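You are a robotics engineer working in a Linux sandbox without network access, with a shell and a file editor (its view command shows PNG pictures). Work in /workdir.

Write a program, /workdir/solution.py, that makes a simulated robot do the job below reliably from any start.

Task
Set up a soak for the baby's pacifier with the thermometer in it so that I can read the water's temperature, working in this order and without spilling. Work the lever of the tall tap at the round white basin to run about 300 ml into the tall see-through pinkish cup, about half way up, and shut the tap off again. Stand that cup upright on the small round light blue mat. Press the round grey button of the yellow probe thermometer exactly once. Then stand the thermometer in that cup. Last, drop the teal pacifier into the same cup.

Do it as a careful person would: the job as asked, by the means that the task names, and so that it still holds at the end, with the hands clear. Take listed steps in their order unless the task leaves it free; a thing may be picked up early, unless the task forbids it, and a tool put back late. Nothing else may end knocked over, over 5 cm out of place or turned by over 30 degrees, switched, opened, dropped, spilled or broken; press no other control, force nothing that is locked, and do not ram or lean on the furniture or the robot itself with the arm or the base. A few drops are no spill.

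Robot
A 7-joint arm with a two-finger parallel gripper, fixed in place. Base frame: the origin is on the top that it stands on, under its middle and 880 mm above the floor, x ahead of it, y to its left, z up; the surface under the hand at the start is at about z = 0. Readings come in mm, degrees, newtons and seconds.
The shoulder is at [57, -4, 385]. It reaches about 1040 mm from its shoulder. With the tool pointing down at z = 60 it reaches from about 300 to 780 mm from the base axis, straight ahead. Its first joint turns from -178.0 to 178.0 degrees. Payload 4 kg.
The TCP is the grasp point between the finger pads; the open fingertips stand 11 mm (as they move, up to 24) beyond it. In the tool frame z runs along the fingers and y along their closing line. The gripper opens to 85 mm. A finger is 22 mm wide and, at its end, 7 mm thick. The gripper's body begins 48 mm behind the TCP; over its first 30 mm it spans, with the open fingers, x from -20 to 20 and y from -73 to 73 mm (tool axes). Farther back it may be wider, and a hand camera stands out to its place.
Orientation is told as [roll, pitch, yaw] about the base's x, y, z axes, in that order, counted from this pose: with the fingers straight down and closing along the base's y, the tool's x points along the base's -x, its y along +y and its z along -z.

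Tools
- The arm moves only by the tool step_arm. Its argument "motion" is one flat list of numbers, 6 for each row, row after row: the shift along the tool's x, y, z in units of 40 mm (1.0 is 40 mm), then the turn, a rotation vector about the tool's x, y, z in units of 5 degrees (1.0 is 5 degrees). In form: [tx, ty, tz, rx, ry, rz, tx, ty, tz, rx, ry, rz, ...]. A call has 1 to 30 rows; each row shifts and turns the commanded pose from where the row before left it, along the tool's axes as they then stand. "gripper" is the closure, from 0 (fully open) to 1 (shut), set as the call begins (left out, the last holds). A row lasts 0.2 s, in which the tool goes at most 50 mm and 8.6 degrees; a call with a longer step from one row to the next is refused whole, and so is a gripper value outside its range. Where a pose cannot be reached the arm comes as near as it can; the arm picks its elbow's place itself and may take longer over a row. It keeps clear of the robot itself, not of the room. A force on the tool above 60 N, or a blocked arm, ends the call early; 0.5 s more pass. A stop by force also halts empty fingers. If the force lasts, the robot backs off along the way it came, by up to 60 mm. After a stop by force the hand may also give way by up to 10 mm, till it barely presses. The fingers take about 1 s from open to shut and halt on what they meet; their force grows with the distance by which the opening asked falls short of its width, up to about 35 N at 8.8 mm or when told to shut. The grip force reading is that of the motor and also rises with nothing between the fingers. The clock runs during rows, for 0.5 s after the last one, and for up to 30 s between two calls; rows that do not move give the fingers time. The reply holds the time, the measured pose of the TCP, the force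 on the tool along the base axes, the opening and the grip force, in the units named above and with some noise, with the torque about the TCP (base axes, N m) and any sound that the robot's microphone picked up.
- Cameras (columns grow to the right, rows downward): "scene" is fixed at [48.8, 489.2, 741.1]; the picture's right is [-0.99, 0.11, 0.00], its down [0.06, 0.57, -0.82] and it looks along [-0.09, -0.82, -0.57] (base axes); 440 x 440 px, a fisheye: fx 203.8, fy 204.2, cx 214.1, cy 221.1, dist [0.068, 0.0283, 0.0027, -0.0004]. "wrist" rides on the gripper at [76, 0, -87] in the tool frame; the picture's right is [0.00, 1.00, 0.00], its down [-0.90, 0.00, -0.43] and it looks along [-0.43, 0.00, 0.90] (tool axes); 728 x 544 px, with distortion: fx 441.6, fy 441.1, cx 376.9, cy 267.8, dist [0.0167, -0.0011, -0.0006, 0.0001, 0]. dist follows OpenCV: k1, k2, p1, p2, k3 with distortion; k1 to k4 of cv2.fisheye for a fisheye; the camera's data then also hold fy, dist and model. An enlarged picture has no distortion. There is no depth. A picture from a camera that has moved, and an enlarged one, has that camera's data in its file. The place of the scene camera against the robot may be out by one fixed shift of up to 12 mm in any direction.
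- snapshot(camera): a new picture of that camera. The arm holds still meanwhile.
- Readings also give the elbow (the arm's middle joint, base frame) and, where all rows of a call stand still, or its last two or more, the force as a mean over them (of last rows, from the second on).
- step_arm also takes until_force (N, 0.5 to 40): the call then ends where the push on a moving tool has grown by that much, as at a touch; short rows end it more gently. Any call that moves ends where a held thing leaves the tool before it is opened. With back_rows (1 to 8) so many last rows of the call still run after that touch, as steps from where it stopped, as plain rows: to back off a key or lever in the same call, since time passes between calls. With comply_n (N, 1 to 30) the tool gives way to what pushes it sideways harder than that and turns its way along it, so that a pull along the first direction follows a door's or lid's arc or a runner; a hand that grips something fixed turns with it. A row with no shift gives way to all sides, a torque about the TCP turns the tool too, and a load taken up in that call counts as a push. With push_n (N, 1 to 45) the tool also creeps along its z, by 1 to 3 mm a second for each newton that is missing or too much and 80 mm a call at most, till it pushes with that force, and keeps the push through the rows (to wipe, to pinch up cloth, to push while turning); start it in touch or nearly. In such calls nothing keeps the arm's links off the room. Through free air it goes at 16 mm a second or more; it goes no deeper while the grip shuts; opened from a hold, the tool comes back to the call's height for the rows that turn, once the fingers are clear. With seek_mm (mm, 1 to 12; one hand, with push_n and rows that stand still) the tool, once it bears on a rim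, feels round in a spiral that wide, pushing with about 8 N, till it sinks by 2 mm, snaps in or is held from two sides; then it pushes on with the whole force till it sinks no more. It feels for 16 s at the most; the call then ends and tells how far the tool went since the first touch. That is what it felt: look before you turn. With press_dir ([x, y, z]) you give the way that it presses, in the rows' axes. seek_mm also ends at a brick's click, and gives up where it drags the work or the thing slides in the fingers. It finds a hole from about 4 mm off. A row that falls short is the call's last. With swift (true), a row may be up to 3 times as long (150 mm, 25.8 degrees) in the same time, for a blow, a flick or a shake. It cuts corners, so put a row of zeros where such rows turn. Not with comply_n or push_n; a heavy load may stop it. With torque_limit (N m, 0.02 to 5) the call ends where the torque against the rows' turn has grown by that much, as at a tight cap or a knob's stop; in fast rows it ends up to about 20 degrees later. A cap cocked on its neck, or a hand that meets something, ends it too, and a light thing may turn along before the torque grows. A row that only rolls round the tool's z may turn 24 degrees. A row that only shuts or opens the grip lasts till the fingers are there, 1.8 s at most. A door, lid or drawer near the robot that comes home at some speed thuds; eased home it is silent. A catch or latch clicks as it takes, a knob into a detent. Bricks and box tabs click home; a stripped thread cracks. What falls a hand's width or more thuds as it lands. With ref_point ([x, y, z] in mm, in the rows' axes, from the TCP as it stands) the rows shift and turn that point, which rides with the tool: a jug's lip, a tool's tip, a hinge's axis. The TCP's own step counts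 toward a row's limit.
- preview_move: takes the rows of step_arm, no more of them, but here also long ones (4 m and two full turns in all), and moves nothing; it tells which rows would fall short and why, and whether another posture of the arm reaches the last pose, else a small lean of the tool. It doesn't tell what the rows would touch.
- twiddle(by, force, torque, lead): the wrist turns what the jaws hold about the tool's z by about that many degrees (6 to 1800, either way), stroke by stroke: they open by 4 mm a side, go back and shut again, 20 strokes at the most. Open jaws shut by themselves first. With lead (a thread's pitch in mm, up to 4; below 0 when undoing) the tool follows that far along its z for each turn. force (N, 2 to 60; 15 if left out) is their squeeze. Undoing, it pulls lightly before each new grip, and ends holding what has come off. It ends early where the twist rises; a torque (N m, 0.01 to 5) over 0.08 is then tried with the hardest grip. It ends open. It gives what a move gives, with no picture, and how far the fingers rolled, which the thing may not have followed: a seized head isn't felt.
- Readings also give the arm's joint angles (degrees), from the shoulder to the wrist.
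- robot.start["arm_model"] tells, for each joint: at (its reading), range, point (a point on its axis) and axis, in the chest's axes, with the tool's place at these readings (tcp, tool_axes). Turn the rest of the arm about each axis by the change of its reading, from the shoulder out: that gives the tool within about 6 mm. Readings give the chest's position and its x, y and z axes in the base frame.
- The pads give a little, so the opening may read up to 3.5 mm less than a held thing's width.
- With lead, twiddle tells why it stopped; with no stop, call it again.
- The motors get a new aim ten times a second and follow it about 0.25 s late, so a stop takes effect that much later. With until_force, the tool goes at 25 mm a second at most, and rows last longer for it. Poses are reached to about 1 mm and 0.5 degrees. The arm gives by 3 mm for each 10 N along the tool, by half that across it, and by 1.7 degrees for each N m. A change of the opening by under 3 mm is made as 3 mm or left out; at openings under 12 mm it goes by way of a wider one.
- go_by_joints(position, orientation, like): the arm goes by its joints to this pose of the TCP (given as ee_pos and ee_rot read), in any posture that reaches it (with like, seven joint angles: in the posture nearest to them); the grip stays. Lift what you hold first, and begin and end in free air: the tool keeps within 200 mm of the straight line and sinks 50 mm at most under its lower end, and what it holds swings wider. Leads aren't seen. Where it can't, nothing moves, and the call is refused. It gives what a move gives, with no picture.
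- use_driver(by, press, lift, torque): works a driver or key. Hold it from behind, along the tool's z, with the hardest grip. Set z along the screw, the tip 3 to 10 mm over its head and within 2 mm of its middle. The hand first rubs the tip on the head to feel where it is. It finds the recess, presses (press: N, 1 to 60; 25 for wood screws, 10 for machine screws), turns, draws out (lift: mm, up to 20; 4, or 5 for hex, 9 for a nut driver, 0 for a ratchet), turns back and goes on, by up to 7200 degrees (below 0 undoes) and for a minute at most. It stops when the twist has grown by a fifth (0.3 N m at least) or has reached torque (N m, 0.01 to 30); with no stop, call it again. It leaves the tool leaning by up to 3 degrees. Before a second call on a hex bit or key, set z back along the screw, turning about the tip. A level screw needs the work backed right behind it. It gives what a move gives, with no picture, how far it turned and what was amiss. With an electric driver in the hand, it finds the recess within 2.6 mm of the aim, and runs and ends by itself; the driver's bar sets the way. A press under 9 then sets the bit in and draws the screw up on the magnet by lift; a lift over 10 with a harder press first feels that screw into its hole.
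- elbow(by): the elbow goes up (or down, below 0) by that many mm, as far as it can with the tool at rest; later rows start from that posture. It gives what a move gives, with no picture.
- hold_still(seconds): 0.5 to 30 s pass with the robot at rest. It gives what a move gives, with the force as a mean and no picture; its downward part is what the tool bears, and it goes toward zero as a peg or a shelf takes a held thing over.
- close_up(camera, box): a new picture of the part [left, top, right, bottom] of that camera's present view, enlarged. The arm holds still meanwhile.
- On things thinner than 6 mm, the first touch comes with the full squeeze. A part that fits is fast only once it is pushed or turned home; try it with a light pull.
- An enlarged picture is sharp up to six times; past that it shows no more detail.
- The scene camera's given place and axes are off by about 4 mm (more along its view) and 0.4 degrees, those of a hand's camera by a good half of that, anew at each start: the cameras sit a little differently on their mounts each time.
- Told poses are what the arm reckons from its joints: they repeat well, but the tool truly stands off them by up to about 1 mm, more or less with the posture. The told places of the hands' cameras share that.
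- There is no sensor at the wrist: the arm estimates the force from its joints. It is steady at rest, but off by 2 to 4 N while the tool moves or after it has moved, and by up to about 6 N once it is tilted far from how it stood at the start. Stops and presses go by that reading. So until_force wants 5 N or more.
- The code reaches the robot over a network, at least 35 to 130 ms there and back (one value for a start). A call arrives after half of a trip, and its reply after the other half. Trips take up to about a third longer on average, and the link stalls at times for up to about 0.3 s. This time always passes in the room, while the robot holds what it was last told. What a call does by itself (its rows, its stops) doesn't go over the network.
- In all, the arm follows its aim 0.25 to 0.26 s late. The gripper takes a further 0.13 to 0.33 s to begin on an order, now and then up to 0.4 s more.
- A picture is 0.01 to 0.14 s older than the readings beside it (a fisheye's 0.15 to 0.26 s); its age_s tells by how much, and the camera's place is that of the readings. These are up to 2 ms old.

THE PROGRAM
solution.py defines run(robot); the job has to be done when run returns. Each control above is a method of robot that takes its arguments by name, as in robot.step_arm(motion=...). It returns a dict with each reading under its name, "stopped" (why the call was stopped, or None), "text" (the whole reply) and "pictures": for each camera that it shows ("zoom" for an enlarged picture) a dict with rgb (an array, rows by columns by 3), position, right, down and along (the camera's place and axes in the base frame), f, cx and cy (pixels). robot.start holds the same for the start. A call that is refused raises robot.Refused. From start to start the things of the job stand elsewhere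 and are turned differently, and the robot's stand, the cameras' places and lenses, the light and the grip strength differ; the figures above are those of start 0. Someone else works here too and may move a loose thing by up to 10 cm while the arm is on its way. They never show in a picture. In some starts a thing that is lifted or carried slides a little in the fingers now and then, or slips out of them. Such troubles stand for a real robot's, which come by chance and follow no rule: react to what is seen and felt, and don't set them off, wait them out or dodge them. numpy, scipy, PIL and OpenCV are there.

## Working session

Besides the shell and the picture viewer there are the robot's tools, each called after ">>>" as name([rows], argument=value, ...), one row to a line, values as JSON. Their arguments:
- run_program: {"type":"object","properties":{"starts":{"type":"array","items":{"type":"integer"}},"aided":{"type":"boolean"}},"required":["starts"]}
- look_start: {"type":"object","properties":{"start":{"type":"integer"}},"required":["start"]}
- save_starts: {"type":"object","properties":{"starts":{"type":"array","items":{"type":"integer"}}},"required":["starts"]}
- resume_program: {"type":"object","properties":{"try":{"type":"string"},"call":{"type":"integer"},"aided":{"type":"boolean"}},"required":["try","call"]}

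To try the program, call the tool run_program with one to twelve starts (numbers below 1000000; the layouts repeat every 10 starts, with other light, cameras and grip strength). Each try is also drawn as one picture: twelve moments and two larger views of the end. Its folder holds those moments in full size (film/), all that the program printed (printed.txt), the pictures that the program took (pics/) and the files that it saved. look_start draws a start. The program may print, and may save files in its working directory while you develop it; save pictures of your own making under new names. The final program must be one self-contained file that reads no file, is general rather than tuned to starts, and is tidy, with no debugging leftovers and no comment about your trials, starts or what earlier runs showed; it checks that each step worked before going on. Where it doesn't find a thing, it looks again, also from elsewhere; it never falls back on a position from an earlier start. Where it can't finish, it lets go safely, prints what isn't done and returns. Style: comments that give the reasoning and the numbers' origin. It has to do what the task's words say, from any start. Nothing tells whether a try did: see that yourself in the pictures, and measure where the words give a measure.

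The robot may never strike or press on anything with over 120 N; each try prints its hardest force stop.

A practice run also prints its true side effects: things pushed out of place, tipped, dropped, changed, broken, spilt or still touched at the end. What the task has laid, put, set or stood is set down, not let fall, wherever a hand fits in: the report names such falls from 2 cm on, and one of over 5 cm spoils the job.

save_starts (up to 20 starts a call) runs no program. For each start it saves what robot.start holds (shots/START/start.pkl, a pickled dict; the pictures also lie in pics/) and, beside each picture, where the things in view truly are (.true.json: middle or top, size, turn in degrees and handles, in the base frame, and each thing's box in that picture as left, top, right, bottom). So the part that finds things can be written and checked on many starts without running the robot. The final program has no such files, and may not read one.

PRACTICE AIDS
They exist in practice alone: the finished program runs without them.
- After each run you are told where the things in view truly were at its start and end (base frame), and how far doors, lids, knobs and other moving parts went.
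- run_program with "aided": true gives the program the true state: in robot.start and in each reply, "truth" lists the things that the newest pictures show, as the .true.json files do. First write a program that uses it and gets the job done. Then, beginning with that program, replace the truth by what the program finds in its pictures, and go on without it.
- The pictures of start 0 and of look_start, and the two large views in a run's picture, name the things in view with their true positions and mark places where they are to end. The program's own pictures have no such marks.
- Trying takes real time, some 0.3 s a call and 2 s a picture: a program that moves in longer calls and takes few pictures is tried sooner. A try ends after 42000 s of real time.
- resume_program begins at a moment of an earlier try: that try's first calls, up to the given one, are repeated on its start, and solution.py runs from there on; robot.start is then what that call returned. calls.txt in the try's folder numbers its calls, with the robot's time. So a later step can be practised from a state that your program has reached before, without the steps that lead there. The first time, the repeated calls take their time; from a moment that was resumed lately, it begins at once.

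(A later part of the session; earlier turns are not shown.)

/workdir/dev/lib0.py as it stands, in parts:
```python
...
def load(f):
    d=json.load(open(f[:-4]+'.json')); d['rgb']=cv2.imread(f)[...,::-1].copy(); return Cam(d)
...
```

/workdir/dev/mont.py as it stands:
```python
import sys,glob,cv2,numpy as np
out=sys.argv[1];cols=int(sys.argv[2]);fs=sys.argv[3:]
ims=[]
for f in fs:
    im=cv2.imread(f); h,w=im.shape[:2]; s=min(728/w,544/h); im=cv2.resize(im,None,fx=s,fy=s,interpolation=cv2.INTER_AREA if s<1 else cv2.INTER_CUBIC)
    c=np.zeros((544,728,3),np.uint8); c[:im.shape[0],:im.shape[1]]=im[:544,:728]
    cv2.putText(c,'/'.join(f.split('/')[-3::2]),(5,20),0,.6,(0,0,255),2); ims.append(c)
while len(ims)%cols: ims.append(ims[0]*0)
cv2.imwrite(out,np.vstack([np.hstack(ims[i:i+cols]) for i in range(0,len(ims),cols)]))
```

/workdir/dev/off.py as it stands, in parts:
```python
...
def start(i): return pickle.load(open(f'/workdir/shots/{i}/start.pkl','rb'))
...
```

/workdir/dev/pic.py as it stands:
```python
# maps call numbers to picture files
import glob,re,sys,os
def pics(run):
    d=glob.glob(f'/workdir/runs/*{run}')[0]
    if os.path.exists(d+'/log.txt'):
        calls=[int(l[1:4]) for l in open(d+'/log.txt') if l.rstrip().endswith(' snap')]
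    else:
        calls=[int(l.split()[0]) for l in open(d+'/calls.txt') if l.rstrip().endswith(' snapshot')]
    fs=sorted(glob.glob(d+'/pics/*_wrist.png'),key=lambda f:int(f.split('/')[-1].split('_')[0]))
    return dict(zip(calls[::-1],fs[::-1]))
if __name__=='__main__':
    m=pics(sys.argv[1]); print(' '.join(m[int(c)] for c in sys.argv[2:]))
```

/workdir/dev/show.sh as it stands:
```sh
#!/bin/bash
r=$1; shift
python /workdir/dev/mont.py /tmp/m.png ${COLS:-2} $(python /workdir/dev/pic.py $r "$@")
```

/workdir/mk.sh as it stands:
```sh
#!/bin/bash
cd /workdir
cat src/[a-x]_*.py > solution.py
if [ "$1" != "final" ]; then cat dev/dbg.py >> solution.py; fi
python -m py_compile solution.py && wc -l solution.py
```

View /tmp/m.png

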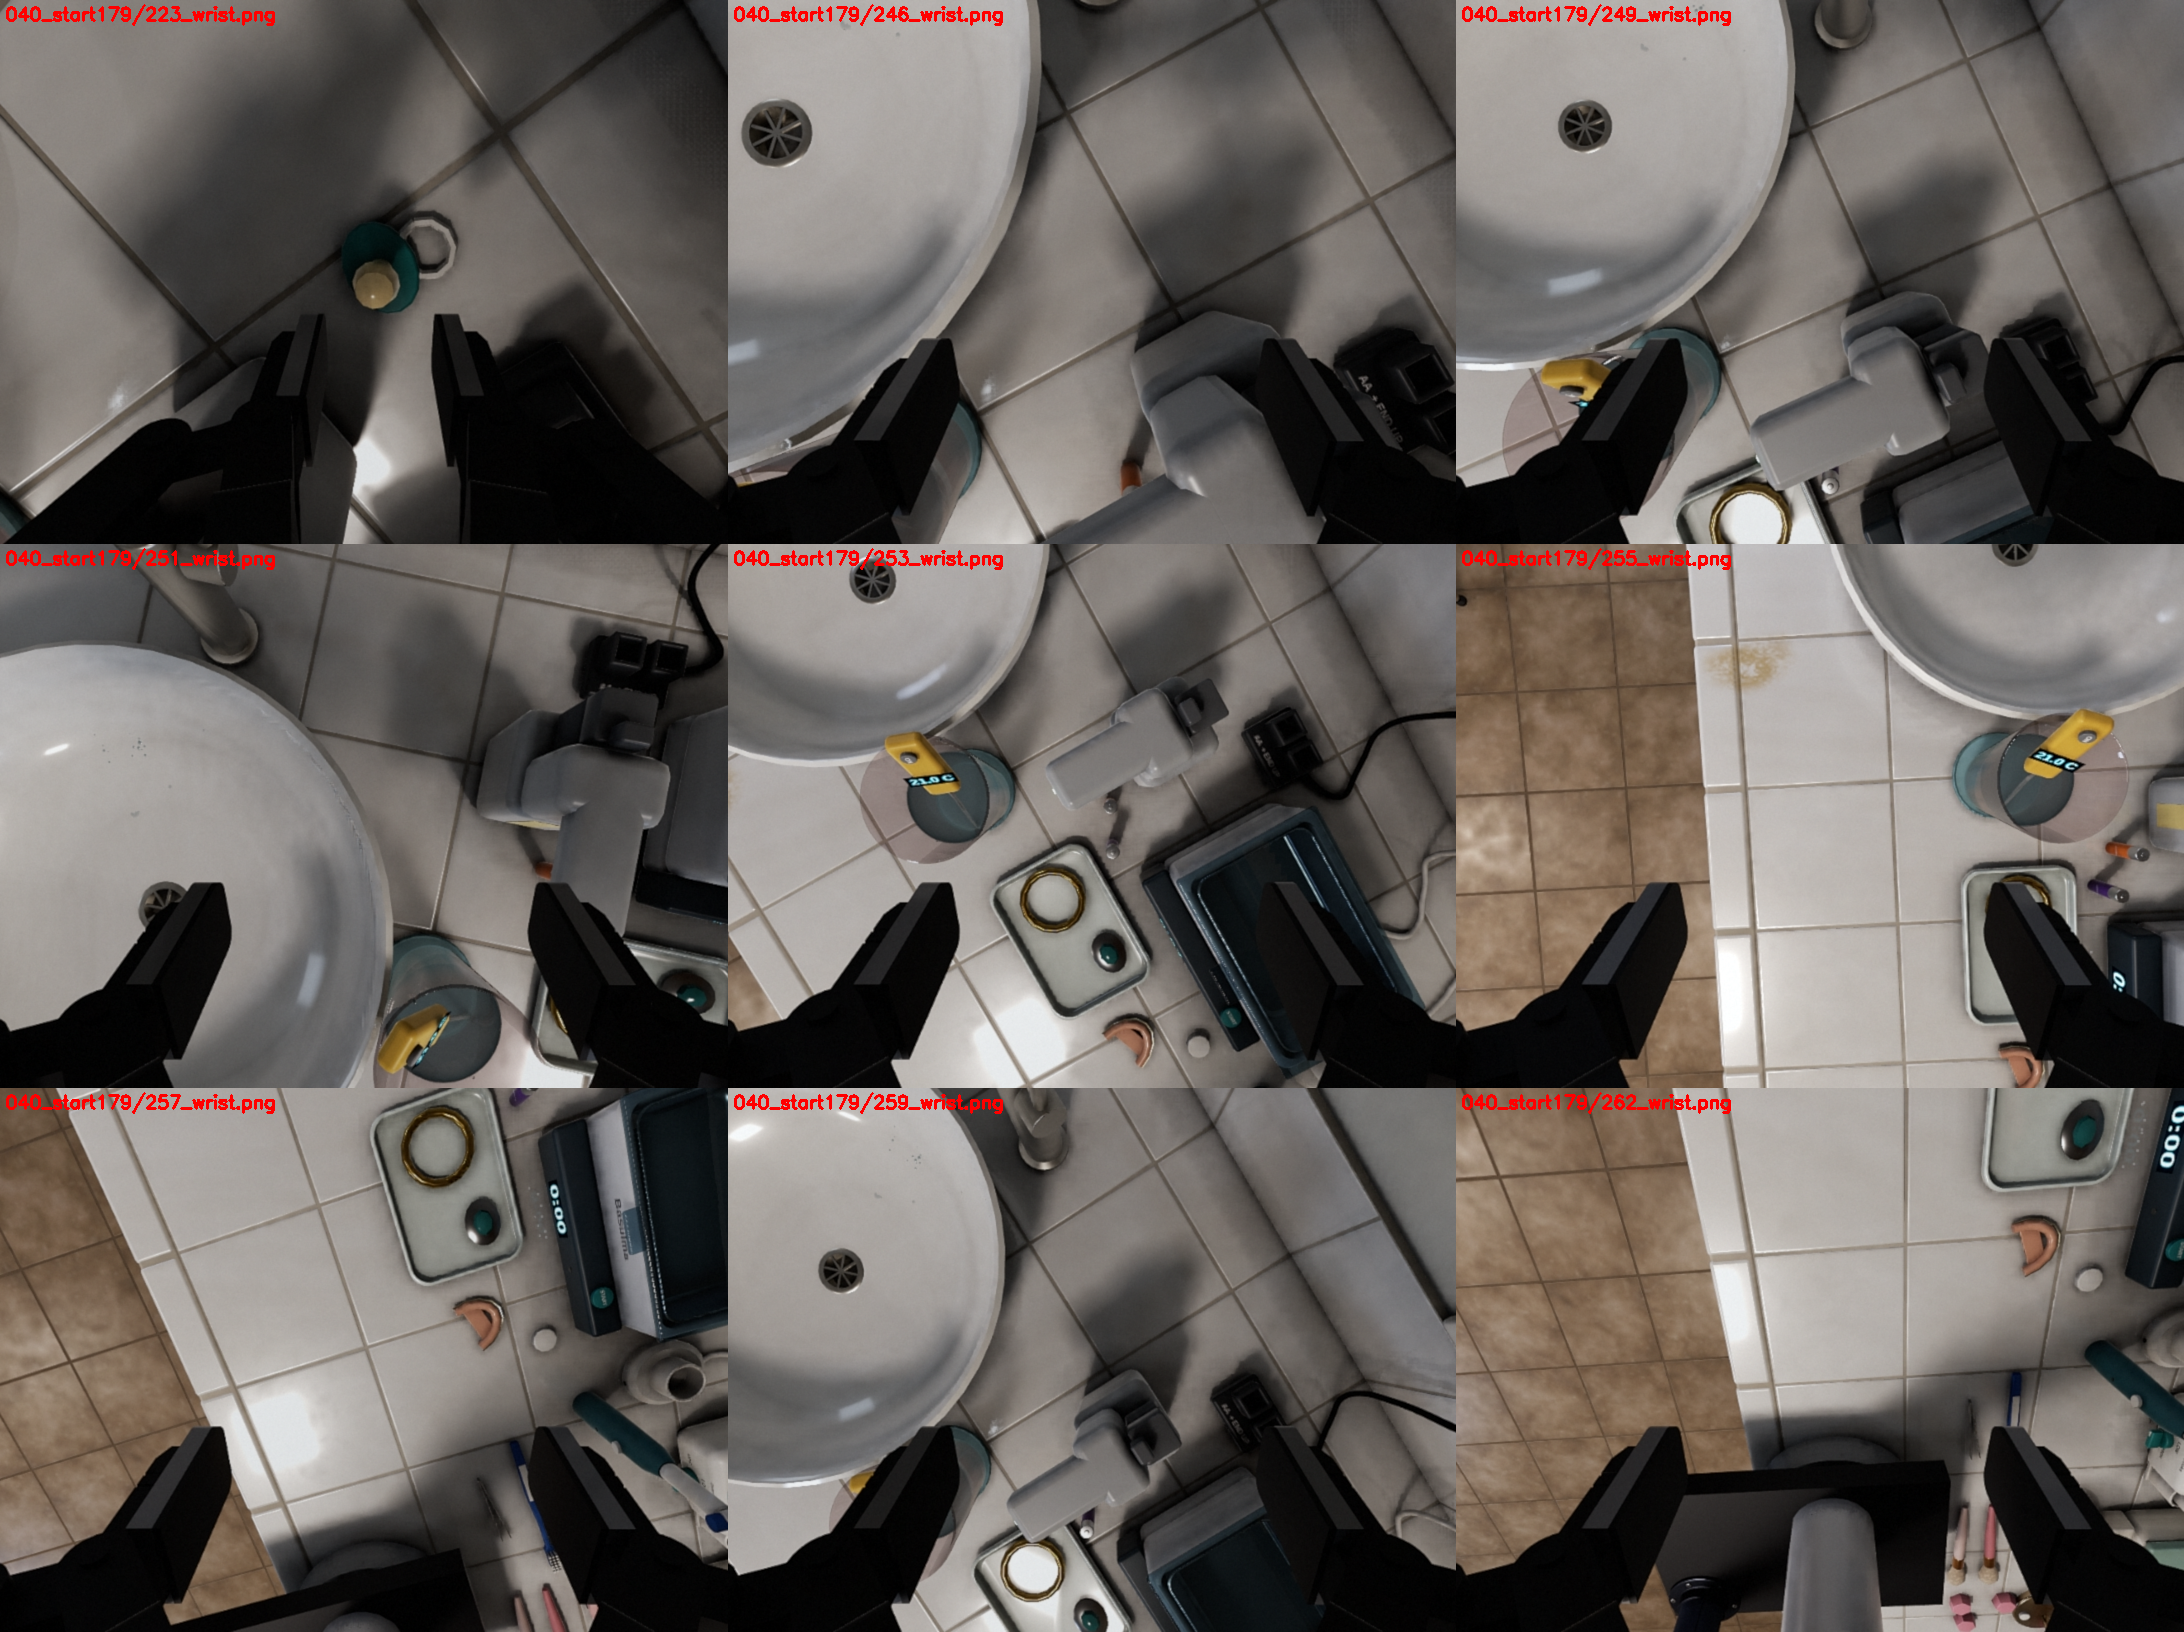

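```bash
cd /workdir; sed -n 236,275p runs/040_start179/calls.txt | tr '\n' ';'; cat runs/040_start179/printed.txt | head -30; python - <<'EOF'
import cv2,glob,numpy as np
fs=sorted(glob.glob('/workdir/runs/040_start179/film/*.png'))
for f in fs[6:9]: print(f,cv2.imread(f).shape)
import sys; sys.path.insert(0,'dev'); from pic import pics
import json
P=pics('040_start179')
for c in sorted(P):
    if 183<c<260:
        j=json.load(open(P[c][:-4]+'.json')); print(c,P[c][-13:],np.round(j['position']),np.round(j['along'],2))
EOF
```

```text
236 427.7 s snapshot;237 430.0 s go_by_joints;238 430.1 s snapshot;239 434.0 s go_by_joints;240 434.1 s snapshot;241 438.8 s go_by_joints;242 438.9 s snapshot;243 442.8 s go_by_joints;244 442.9 s snapshot;245 445.2 s go_by_joints;246 445.3 s snapshot;247 448.3 s go_by_joints;248 448.4 s snapshot;249 453.2 s go_by_joints;250 453.3 s snapshot;251 456.1 s go_by_joints;252 456.2 s snapshot;253 460.8 s go_by_joints;254 460.9 s snapshot;255 463.4 s go_by_joints;256 463.5 s snapshot;257 465.1 s step_arm;258 465.2 s snapshot;259 467.4 s go_by_joints;260 467.5 s snapshot;261 469.2 s step_arm;262 469.3 s snapshot;263 471.6 s go_by_joints;264 474.2 s step_arm;265 474.3 s snapshot;266 475.8 s go_by_joints;267 475.9 s snapshot;268 480.7 s go_by_joints;269 480.8 s snapshot;270 485.2 s go_by_joints;271 485.3 s snapshot;272 487.7 s go_by_joints;273 487.8 s snapshot;274 489.8 s go_by_joints;275 489.9 s snapshot;The cup holds about 304 ml.
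Trying to drop the pacifier into the cup: the arm was stopped on its way (the held thing left the tool; the commanded pose is now the measured one).
Trying to drop the pacifier into the cup: the pacifier was not found.
Trying to drop the pacifier into the cup: the pacifier was not found.
Trying to drop the pacifier into the cup: the pacifier was not found.
Trying to drop the pacifier into the cup: the pacifier was not found.
Trying to drop the pacifier into the cup: the pacifier was not found.
Not done: drop the pacifier into the cup.
/workdir/runs/040_start179/film/06_239s.png (400, 640, 3)
/workdir/runs/040_start179/film/07_344s.png (400, 640, 3)
/workdir/runs/040_start179/film/08_430s.png (400, 640, 3)
184 217_wrist.png [ 573. -425.  380.] [ 0.13 -0.2  -0.97]
189 223_wrist.png [ 679. -542.  181.] [-0.16  0.23 -0.96]
200 235_wrist.png [ 599. -161.  417.] [ 0.07 -0.05 -1.  ]
202 237_wrist.png [ 628. -136.  400.] [ 0.03 -0.01 -1.  ]
204 239_wrist.png [ 592. -251.  400.] [ 0.03 -0.01 -1.  ]
206 241_wrist.png [ 628. -136.  400.] [ 0.03 -0.01 -1.  ]
208 243_wrist.png [ 591. -252.  400.] [ 0.03 -0.01 -1.  ]
211 246_wrist.png [ 702. -378.  311.] [ 0.03 -0.02 -1.  ]
213 249_wrist.png [ 685. -378.  400.] [ 0.03 -0.01 -1.  ]
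215 251_wrist.png [ 734. -339.  399.] [ 0.   -0.03 -1.  ]
217 253_wrist.png [ 598. -336.  479.] [-0.05  0.03 -1.  ]
219 255_wrist.png [660. -35. 479.] [-0.05  0.   -1.  ]
221 257_wrist.png [ 457. -147.  478.] [-0.24  0.08 -0.97]
223 259_wrist.png [ 698. -435.  478.] [-0.04  0.03 -1.  ]
225 262_wrist.png [465. -31. 452.] [-0.46  0.03 -0.88]
228 265_wrist.png [ 494. -412.  478.] [-0.04  0.04 -1.  ]
230 267_wrist.png [ 801. -111.  479.] [-0.05  0.01 -1.  ]
232 269_wrist.png [ 326. -299.  477.] [-0.19  0.18 -0.97]
234 271_wrist.png [ 533. -165.  479.] [-0.05  0.02 -1.  ]
236 273_wrist.png [ 619. -318.  479.] [-0.02  0.05 -1.  ]
238 276_wrist.png [671.  -8. 478.] [-0.04  0.03 -1.  ]
240 278_wrist.png [394. -88. 479.] [-0.01  0.06 -1.  ]
242 280_wrist.png [ 710. -423.  478.] [-0.04  0.04 -1.  ]
244 282_wrist.png [ 421. -133.  452.] [-0.34  0.32 -0.88]
246 284_wrist.png [ 518. -396.  479.] [-0.01  0.05 -1.  ]
248 286_wrist.png [805. -97. 478.] [-0.05  0.03 -1.  ]
250 289_wrist.png [ 292. -219.  479.] [ 0.01  0.05 -1.  ]
252 291_wrist.png [ 550. -143.  479.] [-0.03  0.05 -1.  ]
254 293_wrist.png [ 491. -156.  448.] [ 0.28 -0.09 -0.96]
256 295_wrist.png [ 633. -139.  400.] [ 0.04 -0.01 -1.  ]
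258 297_wrist.png [ 595. -254.  400.] [ 0.03 -0.01 -1.  ]
```

```bash
cd /workdir; COLS=3 dev/show.sh 040_start179 228 230 232 238 242 246 248 252 254
```

```text
(no output)
```

View /tmp/m.png

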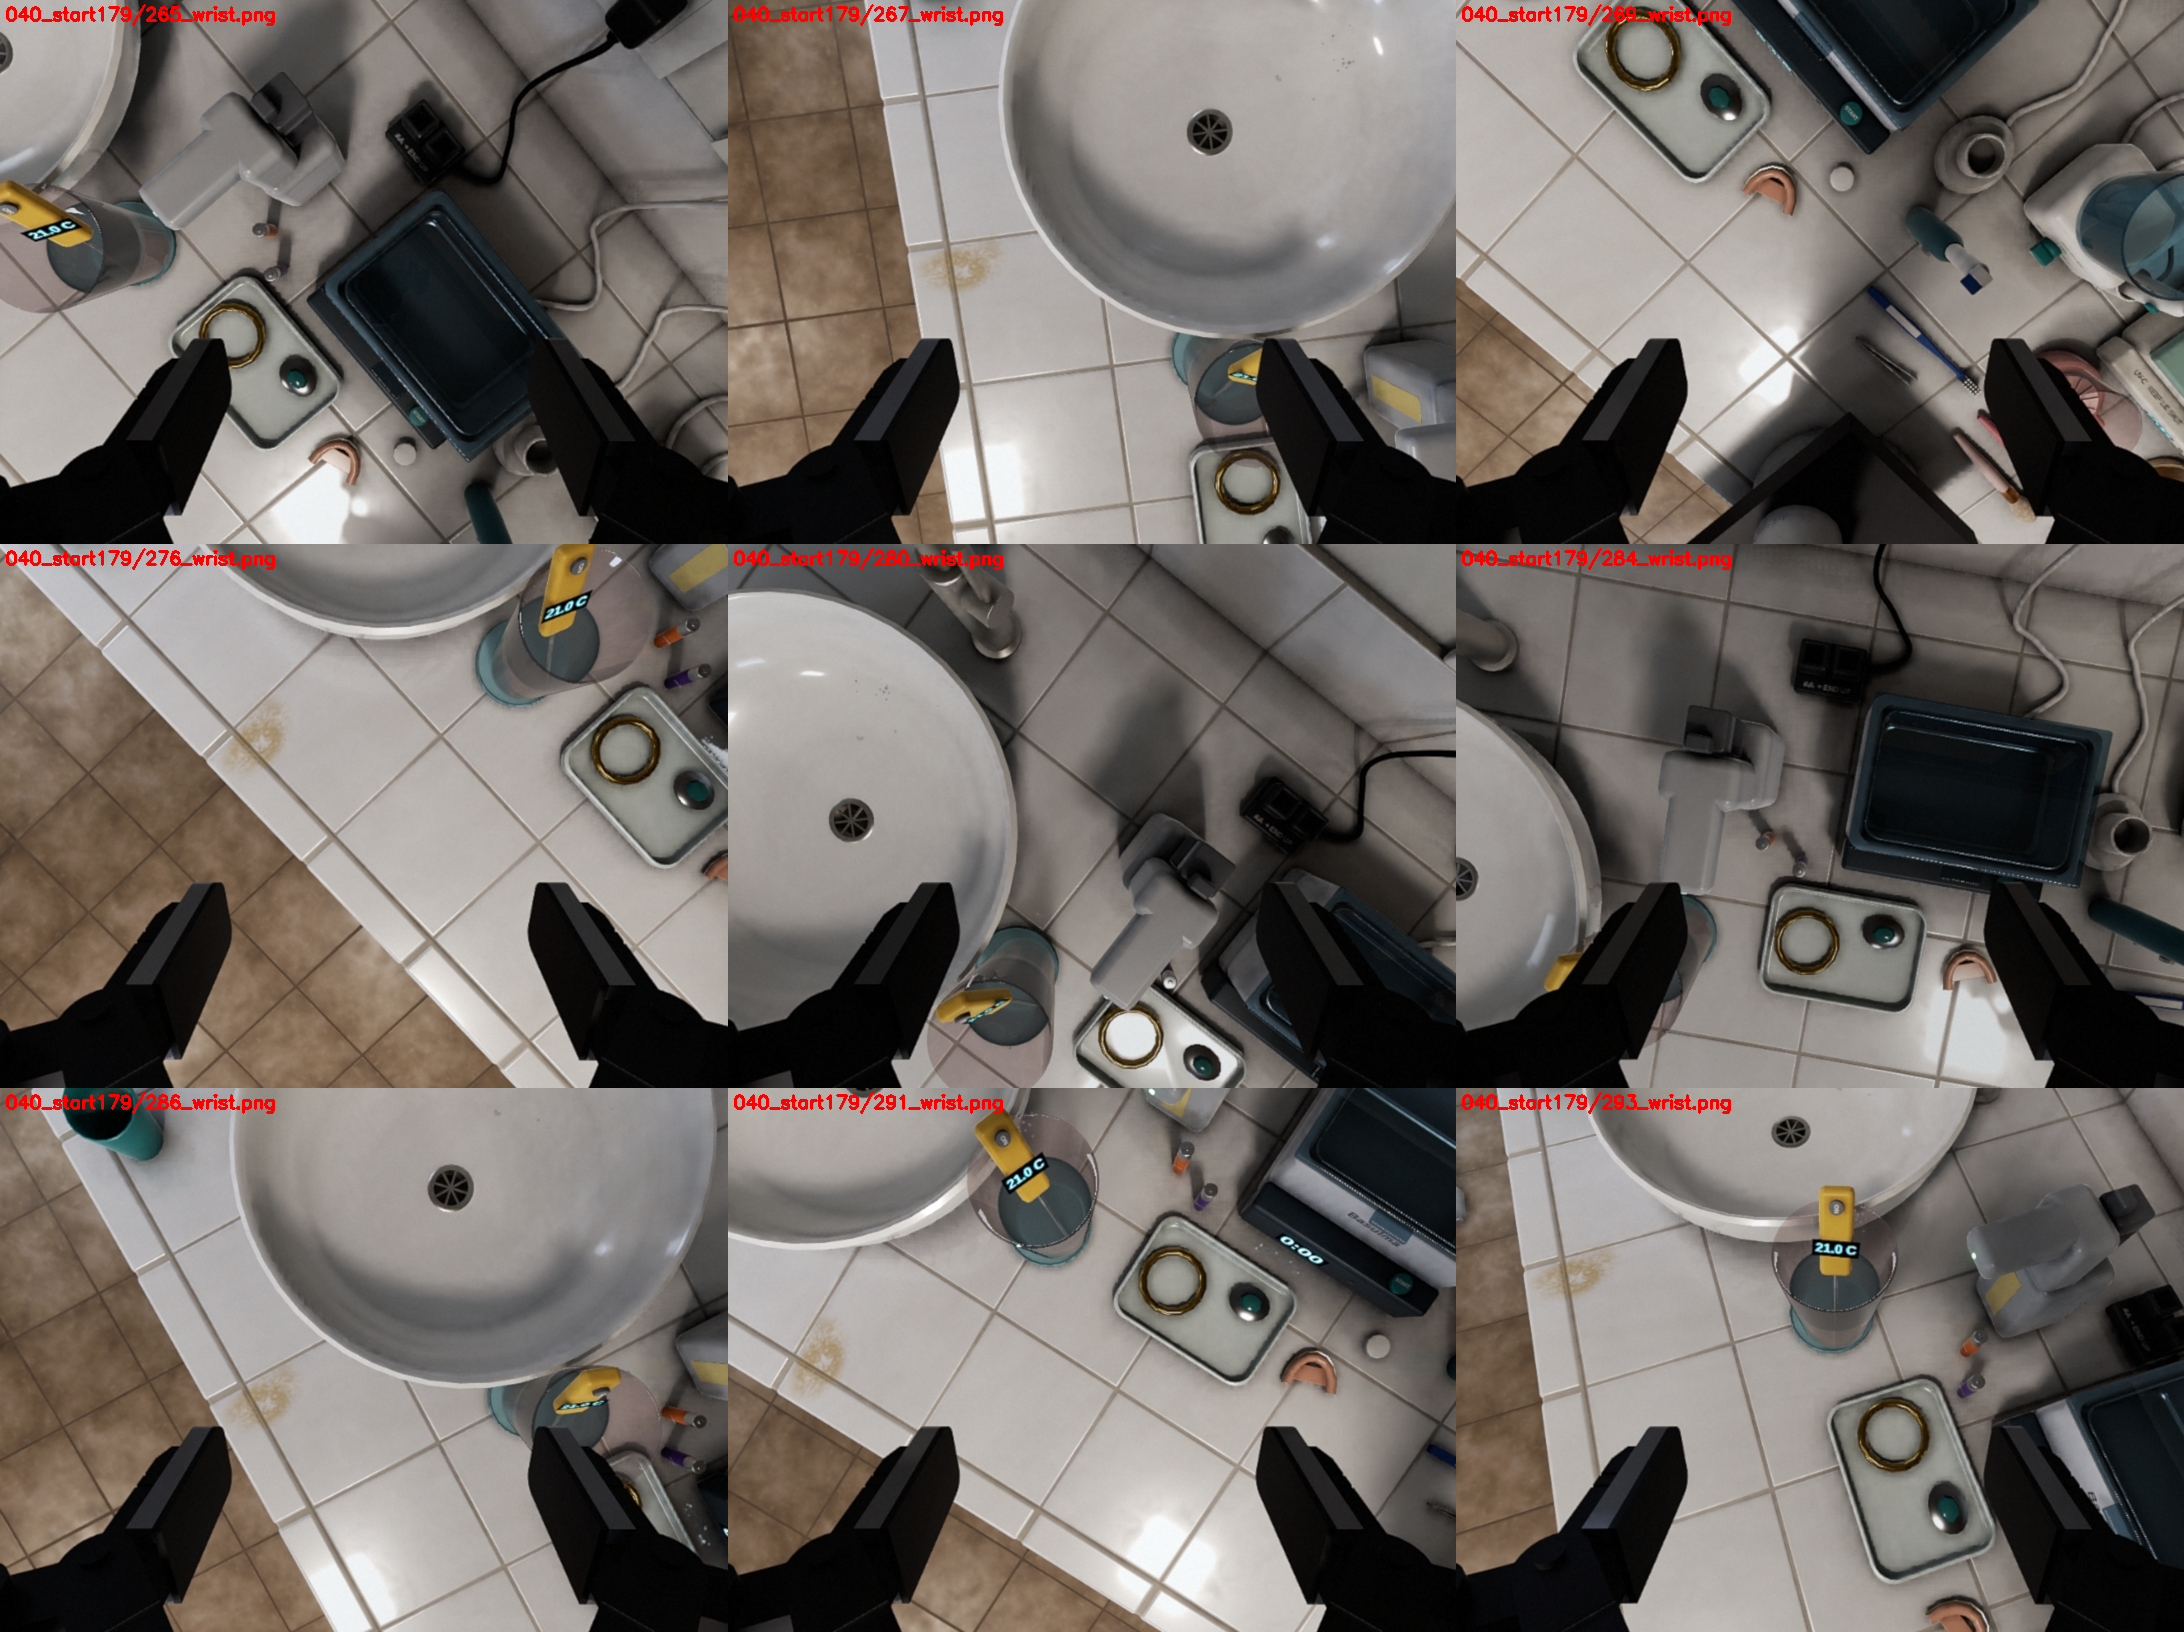

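```bash
cd /workdir; cat src/[a-x]_*.py > solution.py; cat >> solution.py <<'EOF'


def run(robot):
    s = robot.start
    print(s["text"][:900])
    print([ (t["name"], t.get("middle")) for t in s.get("truth", []) if "paci" in t["name"]])
    import pickle
    st = dict(pickle.load(open("/workdir/shots/9/start.pkl", "rb"))) if "arm_model" not in s else s
    print(list(s.keys()))
    def show(r, tag):
        print(tag, [t for t in r.get("truth", []) if "paci" in t["name"]])
    show(robot.snapshot(camera="scene"), "scene")
    show(robot.close_up(camera="scene", box=[290, 130, 440, 280]), "zoom")
    show(robot.snapshot(camera="wrist"), "wrist")
EOF
ls shots | head -30
```

```text
0
1
10
11
12
13
14
15
16
17
18
19
2
3
4
5
6
7
8
9
```

>>> resume_program(try="040_start179", call=196, aided=true)

```text
start 179: the program ran to its end; ended at 366 s after 3 calls; force stops 0; side effects: none; picture: runs/041_start179/film.png
truly, at the start (base frame, mm): measuring cup middle [702.0, 64.0, 68.0], turned 26.0 degrees; drip mat middle [665.0, -208.0, 2.0], turned -107.0 degrees; probe thermometer start button middle [347.0, 57.0, 16.0], slid to -0.0 (shut 0.0, open 2.0); probe thermometer middle [329.0, -14.0, 7.0], turned -104.0 degrees; pacifier middle [703.0, -453.0, 17.0], turned -27.0 degrees
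truly, at the end (base frame, mm): measuring cup middle [659.0, -209.0, 72.0], turned 17.0 degrees; drip mat middle [665.0, -208.0, 2.0], turned -107.0 degrees; probe thermometer start button middle [688.0, -220.0, 153.0], slid to -0.0 (shut 0.0, open 2.0); probe thermometer middle [665.0, -212.0, 84.0], turned 161.0 degrees; pacifier middle [977.0, -542.0, 27.0], turned -62.0 degrees; battery cover middle [616.0, -420.0, 162.0], turned to -0.0 degrees (shut 0.0, open 120.0); counter tap middle [866.0, -480.0, 152.0], turned to 0.0 degrees (shut 0.0, open 45.0); automatic soap dispenser middle [615.0, -371.0, 85.0], turned -180.0 degrees; battery charger plug middle [500.0, -626.0, 210.0], turned 180.0 degrees
truly, parts that move: probe thermometer start button slides from 0 (shut) to 2 (open) mm: -0 at the start, -0 to -0 on the way, -0 at the end; battery cover turns from 0 (shut) to 120 (open) degrees: -0 at the start, -0 to -0 on the way, -0 at the end; counter tap turns from 0 (shut) to 45 (open) degrees: 0 at the start, 0 to 12.7 on the way, 0 at the end; ultrasonic cleaner lid turns from 0 (shut) to 105 (open) degrees: -0 at the start, -0 to -0 on the way, -0 at the end; ultrasonic cleaner start button slides from 0 (shut) to 3 (open) mm: -0 at the start, -0 to -0 on the way, -0 at the end; nail care drawer slides from 0 (shut) to 380 (open) mm: 0 at the start, 0 to 0 on the way, 0 at the end; brush drawer slides from 0 (shut) to 380 (open) mm: 0 at the start, 0 to 0 on the way, 0 at the end
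time_s: 365.8
ee_pos: [747.3, -405.5, 458.8]
ee_rot: [-4.5, 55.3, 136.6]
ft_force: [-1.6, 2.1, 2.5]
ft_torque: [-0.14, 0.19, -0.23]
width: 0.0
grasp_force: 19.6
joint angles: [-23.9, 35.7, 6.2, 71.5, 16.7, 19.0, -27.0]
elbow: [283.0, -104.1, 726.0]
chest position: [-0.1, 0.1, 384.8]
chest axes: [[1.0, 0.0, 0.0], [0.0, 1.0, 0.0], [0.0, 0.0, 1.0]]
heard: thud
stopped: the held thing left the tool; the commanded pose is now the measured one
[('pacifier', None)]
['stopped', 'text', 'time_s', 'ee_pos', 'ee_rot', 'ft_force', 'ft_torque', 'width', 'grasp_force', 'joint angles', 'elbow', 'chest position', 'chest axes', 'heard', 'truth', 'pictures', 'arm_model']
scene []
zoom []
wrist [{'name': 'pacifier', 'centre': [983.0, -535.0, 21.0], 'size': [42.0, 51.0, 36.0], 'yaw': -54.0, 'tilt': 104, 'foot_top_z': [-14.0, 56.0]}]
```

```bash
cd /workdir; ./mk.sh final; cmp solution.py /tmp/final_040.py && echo same; grep -n snapshot runs/040_start178/calls.txt | tail -32 | cut -d: -f2 | cut -d' ' -f1 | tr '\n' ' '
```

```text
1866 solution.py
same
139 141 143 145 148 152 157 159 161 163 165 168 172 176 177 182 184 186 193 195 197 199 201 203 205 207 209 211 215 224 231 233 
```

View /workdir/runs/040_start178/film.png

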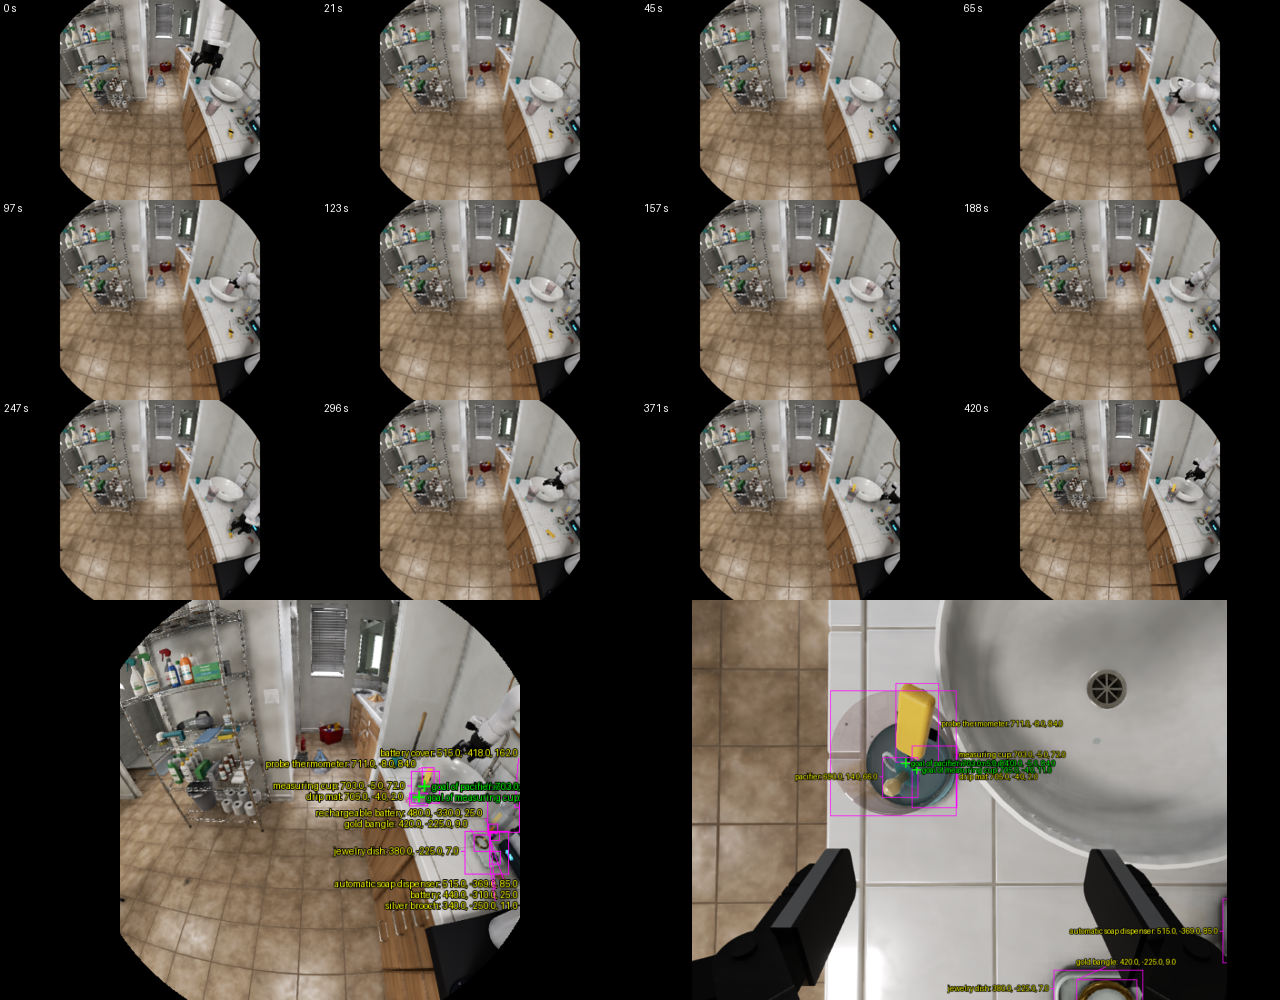

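```bash
cd /workdir; cp -r src /tmp/src_040; cat dev/ed.py; ls dev; cat dev/dbg.py | head -70; sed -n 140,215p runs/040_start178/calls.txt | tr '\n' ';'
```

```text
A,B,C,D,E,F=['/workdir/src/'+n+'.py' for n in ('a_base','b_arm','c_view','d_find','e_grips','f_job')]
def sub(f,a,b,n=1):
    s=open(f).read(); assert s.count(a)==n,(f,a,s.count(a)); open(f,'w').write(s.replace(a,b))
def between(f,a,b,new):
    s=open(f).read(); i=s.index(a); j=s.index(b,i) if b else len(s); open(f,'w').write(s[:i]+new+s[j:])
E.pkl
S.pkl
T.pkl
cs_019_start113_181.npy
cs_021_start123_180.npy
cs_021_start127_179.npy
cs_024_start132_195.npy
cs_024_start133_193.npy
cs_024_start137_212.npy
dbg.py
drop.py
ds.pkl
e1.py
e2.py
ed.py
edges.py
incup.pkl
l1.py
l10.py
l11.py
l2.py
l3.py
l4.py
l5.py
l6.py
l7.py
l8.py
l9.py
lg.sh
lib0.py
m1.py
m10.py
m2.py
m3.py
m4.py
m5.py
m6.py
m7.py
m8.py
m9.py
mc.py
mk2.py
mont.py
n1.py
n10.py
n11.py
n12.py
n2.py
n3.py
n4.py
n5.py
n6.py
n7.py
n8.py
n9.py
new_find.py
off.py
p1.py
p2.py
p3.py
p4.py
p5.py
p6.py
p7.py
p8.py
p9.py
pic.py
plan.py
plan2.py
plan3.py
res.py
room_019_start113.pkl
room_021_start123.pkl
room_021_start127.pkl
room_024_start133.pkl
room_024_start137.pkl
rooms.pkl
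show.sh
t10.py
t11.py
t12.py
t13.py
t14.py
t15.py
t16.py
t17.py
t18.py
t19.py
t2.py
t20.py
t3.py
t4.py
t5.py
t6.py
t7.py
t8.py
t9.py
x1.py


# ================= DEBUG (dev only) =================
import time as _time, traceback as _tb
_LOG = open("log.txt", "w")
_T0 = _time.time()
_STATE = {"t": 0.0, "truth": {}, "n": 0}
np.set_printoptions(precision=1, suppress=True, linewidth=200)
def _log(*a):
    print(f"[{_STATE['n']:3d} {_STATE['t']:6.1f}]", *a, file=_LOG, flush=True)

class _Proxy:
    def __init__(self, robot):
        self._r = robot; self.start = robot.start; self.Refused = robot.Refused
    def __getattr__(self, name):
        fn = getattr(self._r, name)
        def call(**kw):
            try:
                r = fn(**kw)
            except self._r.Refused as e:
                _log("  REFUSED", name, str(e)[:200]); raise
            _STATE["n"] += 1
            if "time_s" in r: _STATE["t"] = r["time_s"]
            if name != "snapshot":
                extra = [l for l in r["text"].splitlines() if l.startswith("heard")]
                opts = {k: v for k, v in kw.items() if k not in ("motion", "position", "orientation", "like")}
                _log("  ", name[:4], len(kw.get("motion", [])) // 6 or "", opts or "", "p", np.array(r["ee_pos"]), "w", r["width"], "F", np.array(r["ft_force"]),
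                     ("q " + str(np.round(r["joint angles"]).astype(int))) if name == "go_by_joints" else "", r["stopped"] or "", *extra)
            else:
                _log("   snap")
                if r.get("truth"): _STATE["truth"] = r["truth"]
            return r
        return call

def _fmt(v):
    if isinstance(v, Sighting): return f"S({np.array(v.place)}, {v.score:.2f}, {v.angle:.1f})" + (f" roll {v.roll}" if v.roll else "")
    if isinstance(v, Basin): return f"Basin({v.origin[:2]}, {v.azimuth:.1f})"
    if isinstance(v, np.ndarray): return str(v) if v.size <= 9 and v.ndim == 1 else f"arr{v.shape}" + (str(np.median(v, axis=0)) if v.ndim == 2 and len(v) > 3 else "")
    if isinstance(v, (tuple, list)): return "(" + ", ".join(_fmt(x) for x in v[:4]) + (", ..." if len(v) > 4 else "") + ")"
    if isinstance(v, (float, np.floating)): return f"{v:.2f}"
    if isinstance(v, (str, int, bool, np.integer, np.bool_)) or v is None: return str(v)
    return type(v).__name__

def _wrap(fn, name, enter=False, skip=0):
    def inner(*a, **k):
        if enter: _log(">", name, _fmt(a[skip:]))
        t = _time.process_time()
        try:
            r = fn(*a, **k)
        except Failed as e:
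            _log("<", name, "FAILED", e); raise
        except Exception:
            _log("< EXCEPTION", _tb.format_exc()); raise
        if r is not None or not enter: _log("<", name, _fmt(r), f"cpu {_time.process_time()-t:.1f}" if _time.process_time()-t > 2 else "")
        return r
    return inner

for _n in ("find_drain", "find_mat_under", "find_basin", "fit_basin", "find_lever", "camera_shift", "water_level", "display_is_lit", "fit_held_thermometer"):
    globals()[_n] = _wrap(globals()[_n], _n)
for _n in list(THINGS):
    THINGS[_n] = THINGS[_n]._replace(find=_wrap(THINGS[_n].find, "find_" + _n))
for _n, _f in list(vars(Job).items()):
    if callable(_f) and _n not in ("__init__", "note", "spot", "held_cup", "has_hold", "check_hold", "back_out", "look_closely"):
        setattr(Job, _n, _wrap(_f, _n, True, 1))
_reach = Arm.reach
def _reach2(self, ways, costs, purpose, gap=3.0, **check):
    t = _time.process_time()
    try:
        n = _reach(self, ways, costs, purpose, gap, **check)
    except Failed as e:
140 268.9 s step_arm;141 269.1 s snapshot;142 271.5 s go_by_joints;143 271.6 s snapshot;144 273.1 s go_by_joints;145 273.2 s snapshot;146 275.1 s step_arm;147 280.5 s go_by_joints;148 280.6 s snapshot;149 281.6 s step_arm;150 284.3 s step_arm;151 285.9 s step_arm;152 286.0 s snapshot;153 287.7 s step_arm;154 288.3 s step_arm;155 293.5 s go_by_joints;156 295.8 s step_arm;157 295.9 s snapshot;158 298.8 s go_by_joints;159 298.9 s snapshot;160 300.6 s step_arm;161 300.8 s snapshot;162 303.2 s go_by_joints;163 303.4 s snapshot;164 304.8 s go_by_joints;165 305.0 s snapshot;166 307.0 s step_arm;167 312.4 s go_by_joints;168 312.6 s snapshot;169 313.5 s step_arm;170 316.4 s step_arm;171 318.2 s step_arm;172 318.4 s snapshot;173 319.6 s step_arm;174 320.6 s step_arm;175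 327.5 s go_by_joints;176 327.7 s snapshot;177 327.9 s snapshot;178 331.3 s go_by_joints;179 333.4 s go_by_joints;180 334.9 s go_by_joints;181 336.2 s go_by_joints;182 336.4 s snapshot;183 339.8 s step_arm;184 339.9 s snapshot;185 346.9 s step_arm;186 347.0 s snapshot;187 350.2 s step_arm;188 351.9 s step_arm;189 353.7 s step_arm;190 355.1 s step_arm;191 360.9 s go_by_joints;192 362.6 s step_arm;193 362.7 s snapshot;194 364.4 s step_arm;195 364.5 s snapshot;196 366.6 s go_by_joints;197 366.8 s snapshot;198 368.4 s step_arm;199 368.6 s snapshot;200 370.9 s go_by_joints;201 371.1 s snapshot;202 373.1 s go_by_joints;203 373.2 s snapshot;204 374.3 s step_arm;205 374.5 s snapshot;206 375.7 s step_arm;207 375.9 s snapshot;208 377.3 s step_arm;209 377.4 s snapshot;210 378.7 s step_arm;211 378.8 s snapshot;212 382.9 s step_arm;213 386.5 s go_by_joints;214 389.1 s step_arm;215 389.2 s snapshot;
```

```bash
cd /workdir; COLS=4 dev/show.sh 040_start178 148 152 163 168 172 176 177 193; python - <<'EOF'
import cv2
im=cv2.imread('/tmp/m.png'); cv2.imwrite('/tmp/m.png',cv2.resize(im,None,fx=.55,fy=.55,interpolation=cv2.INTER_AREA))
EOF
```

```text
(no output)
```

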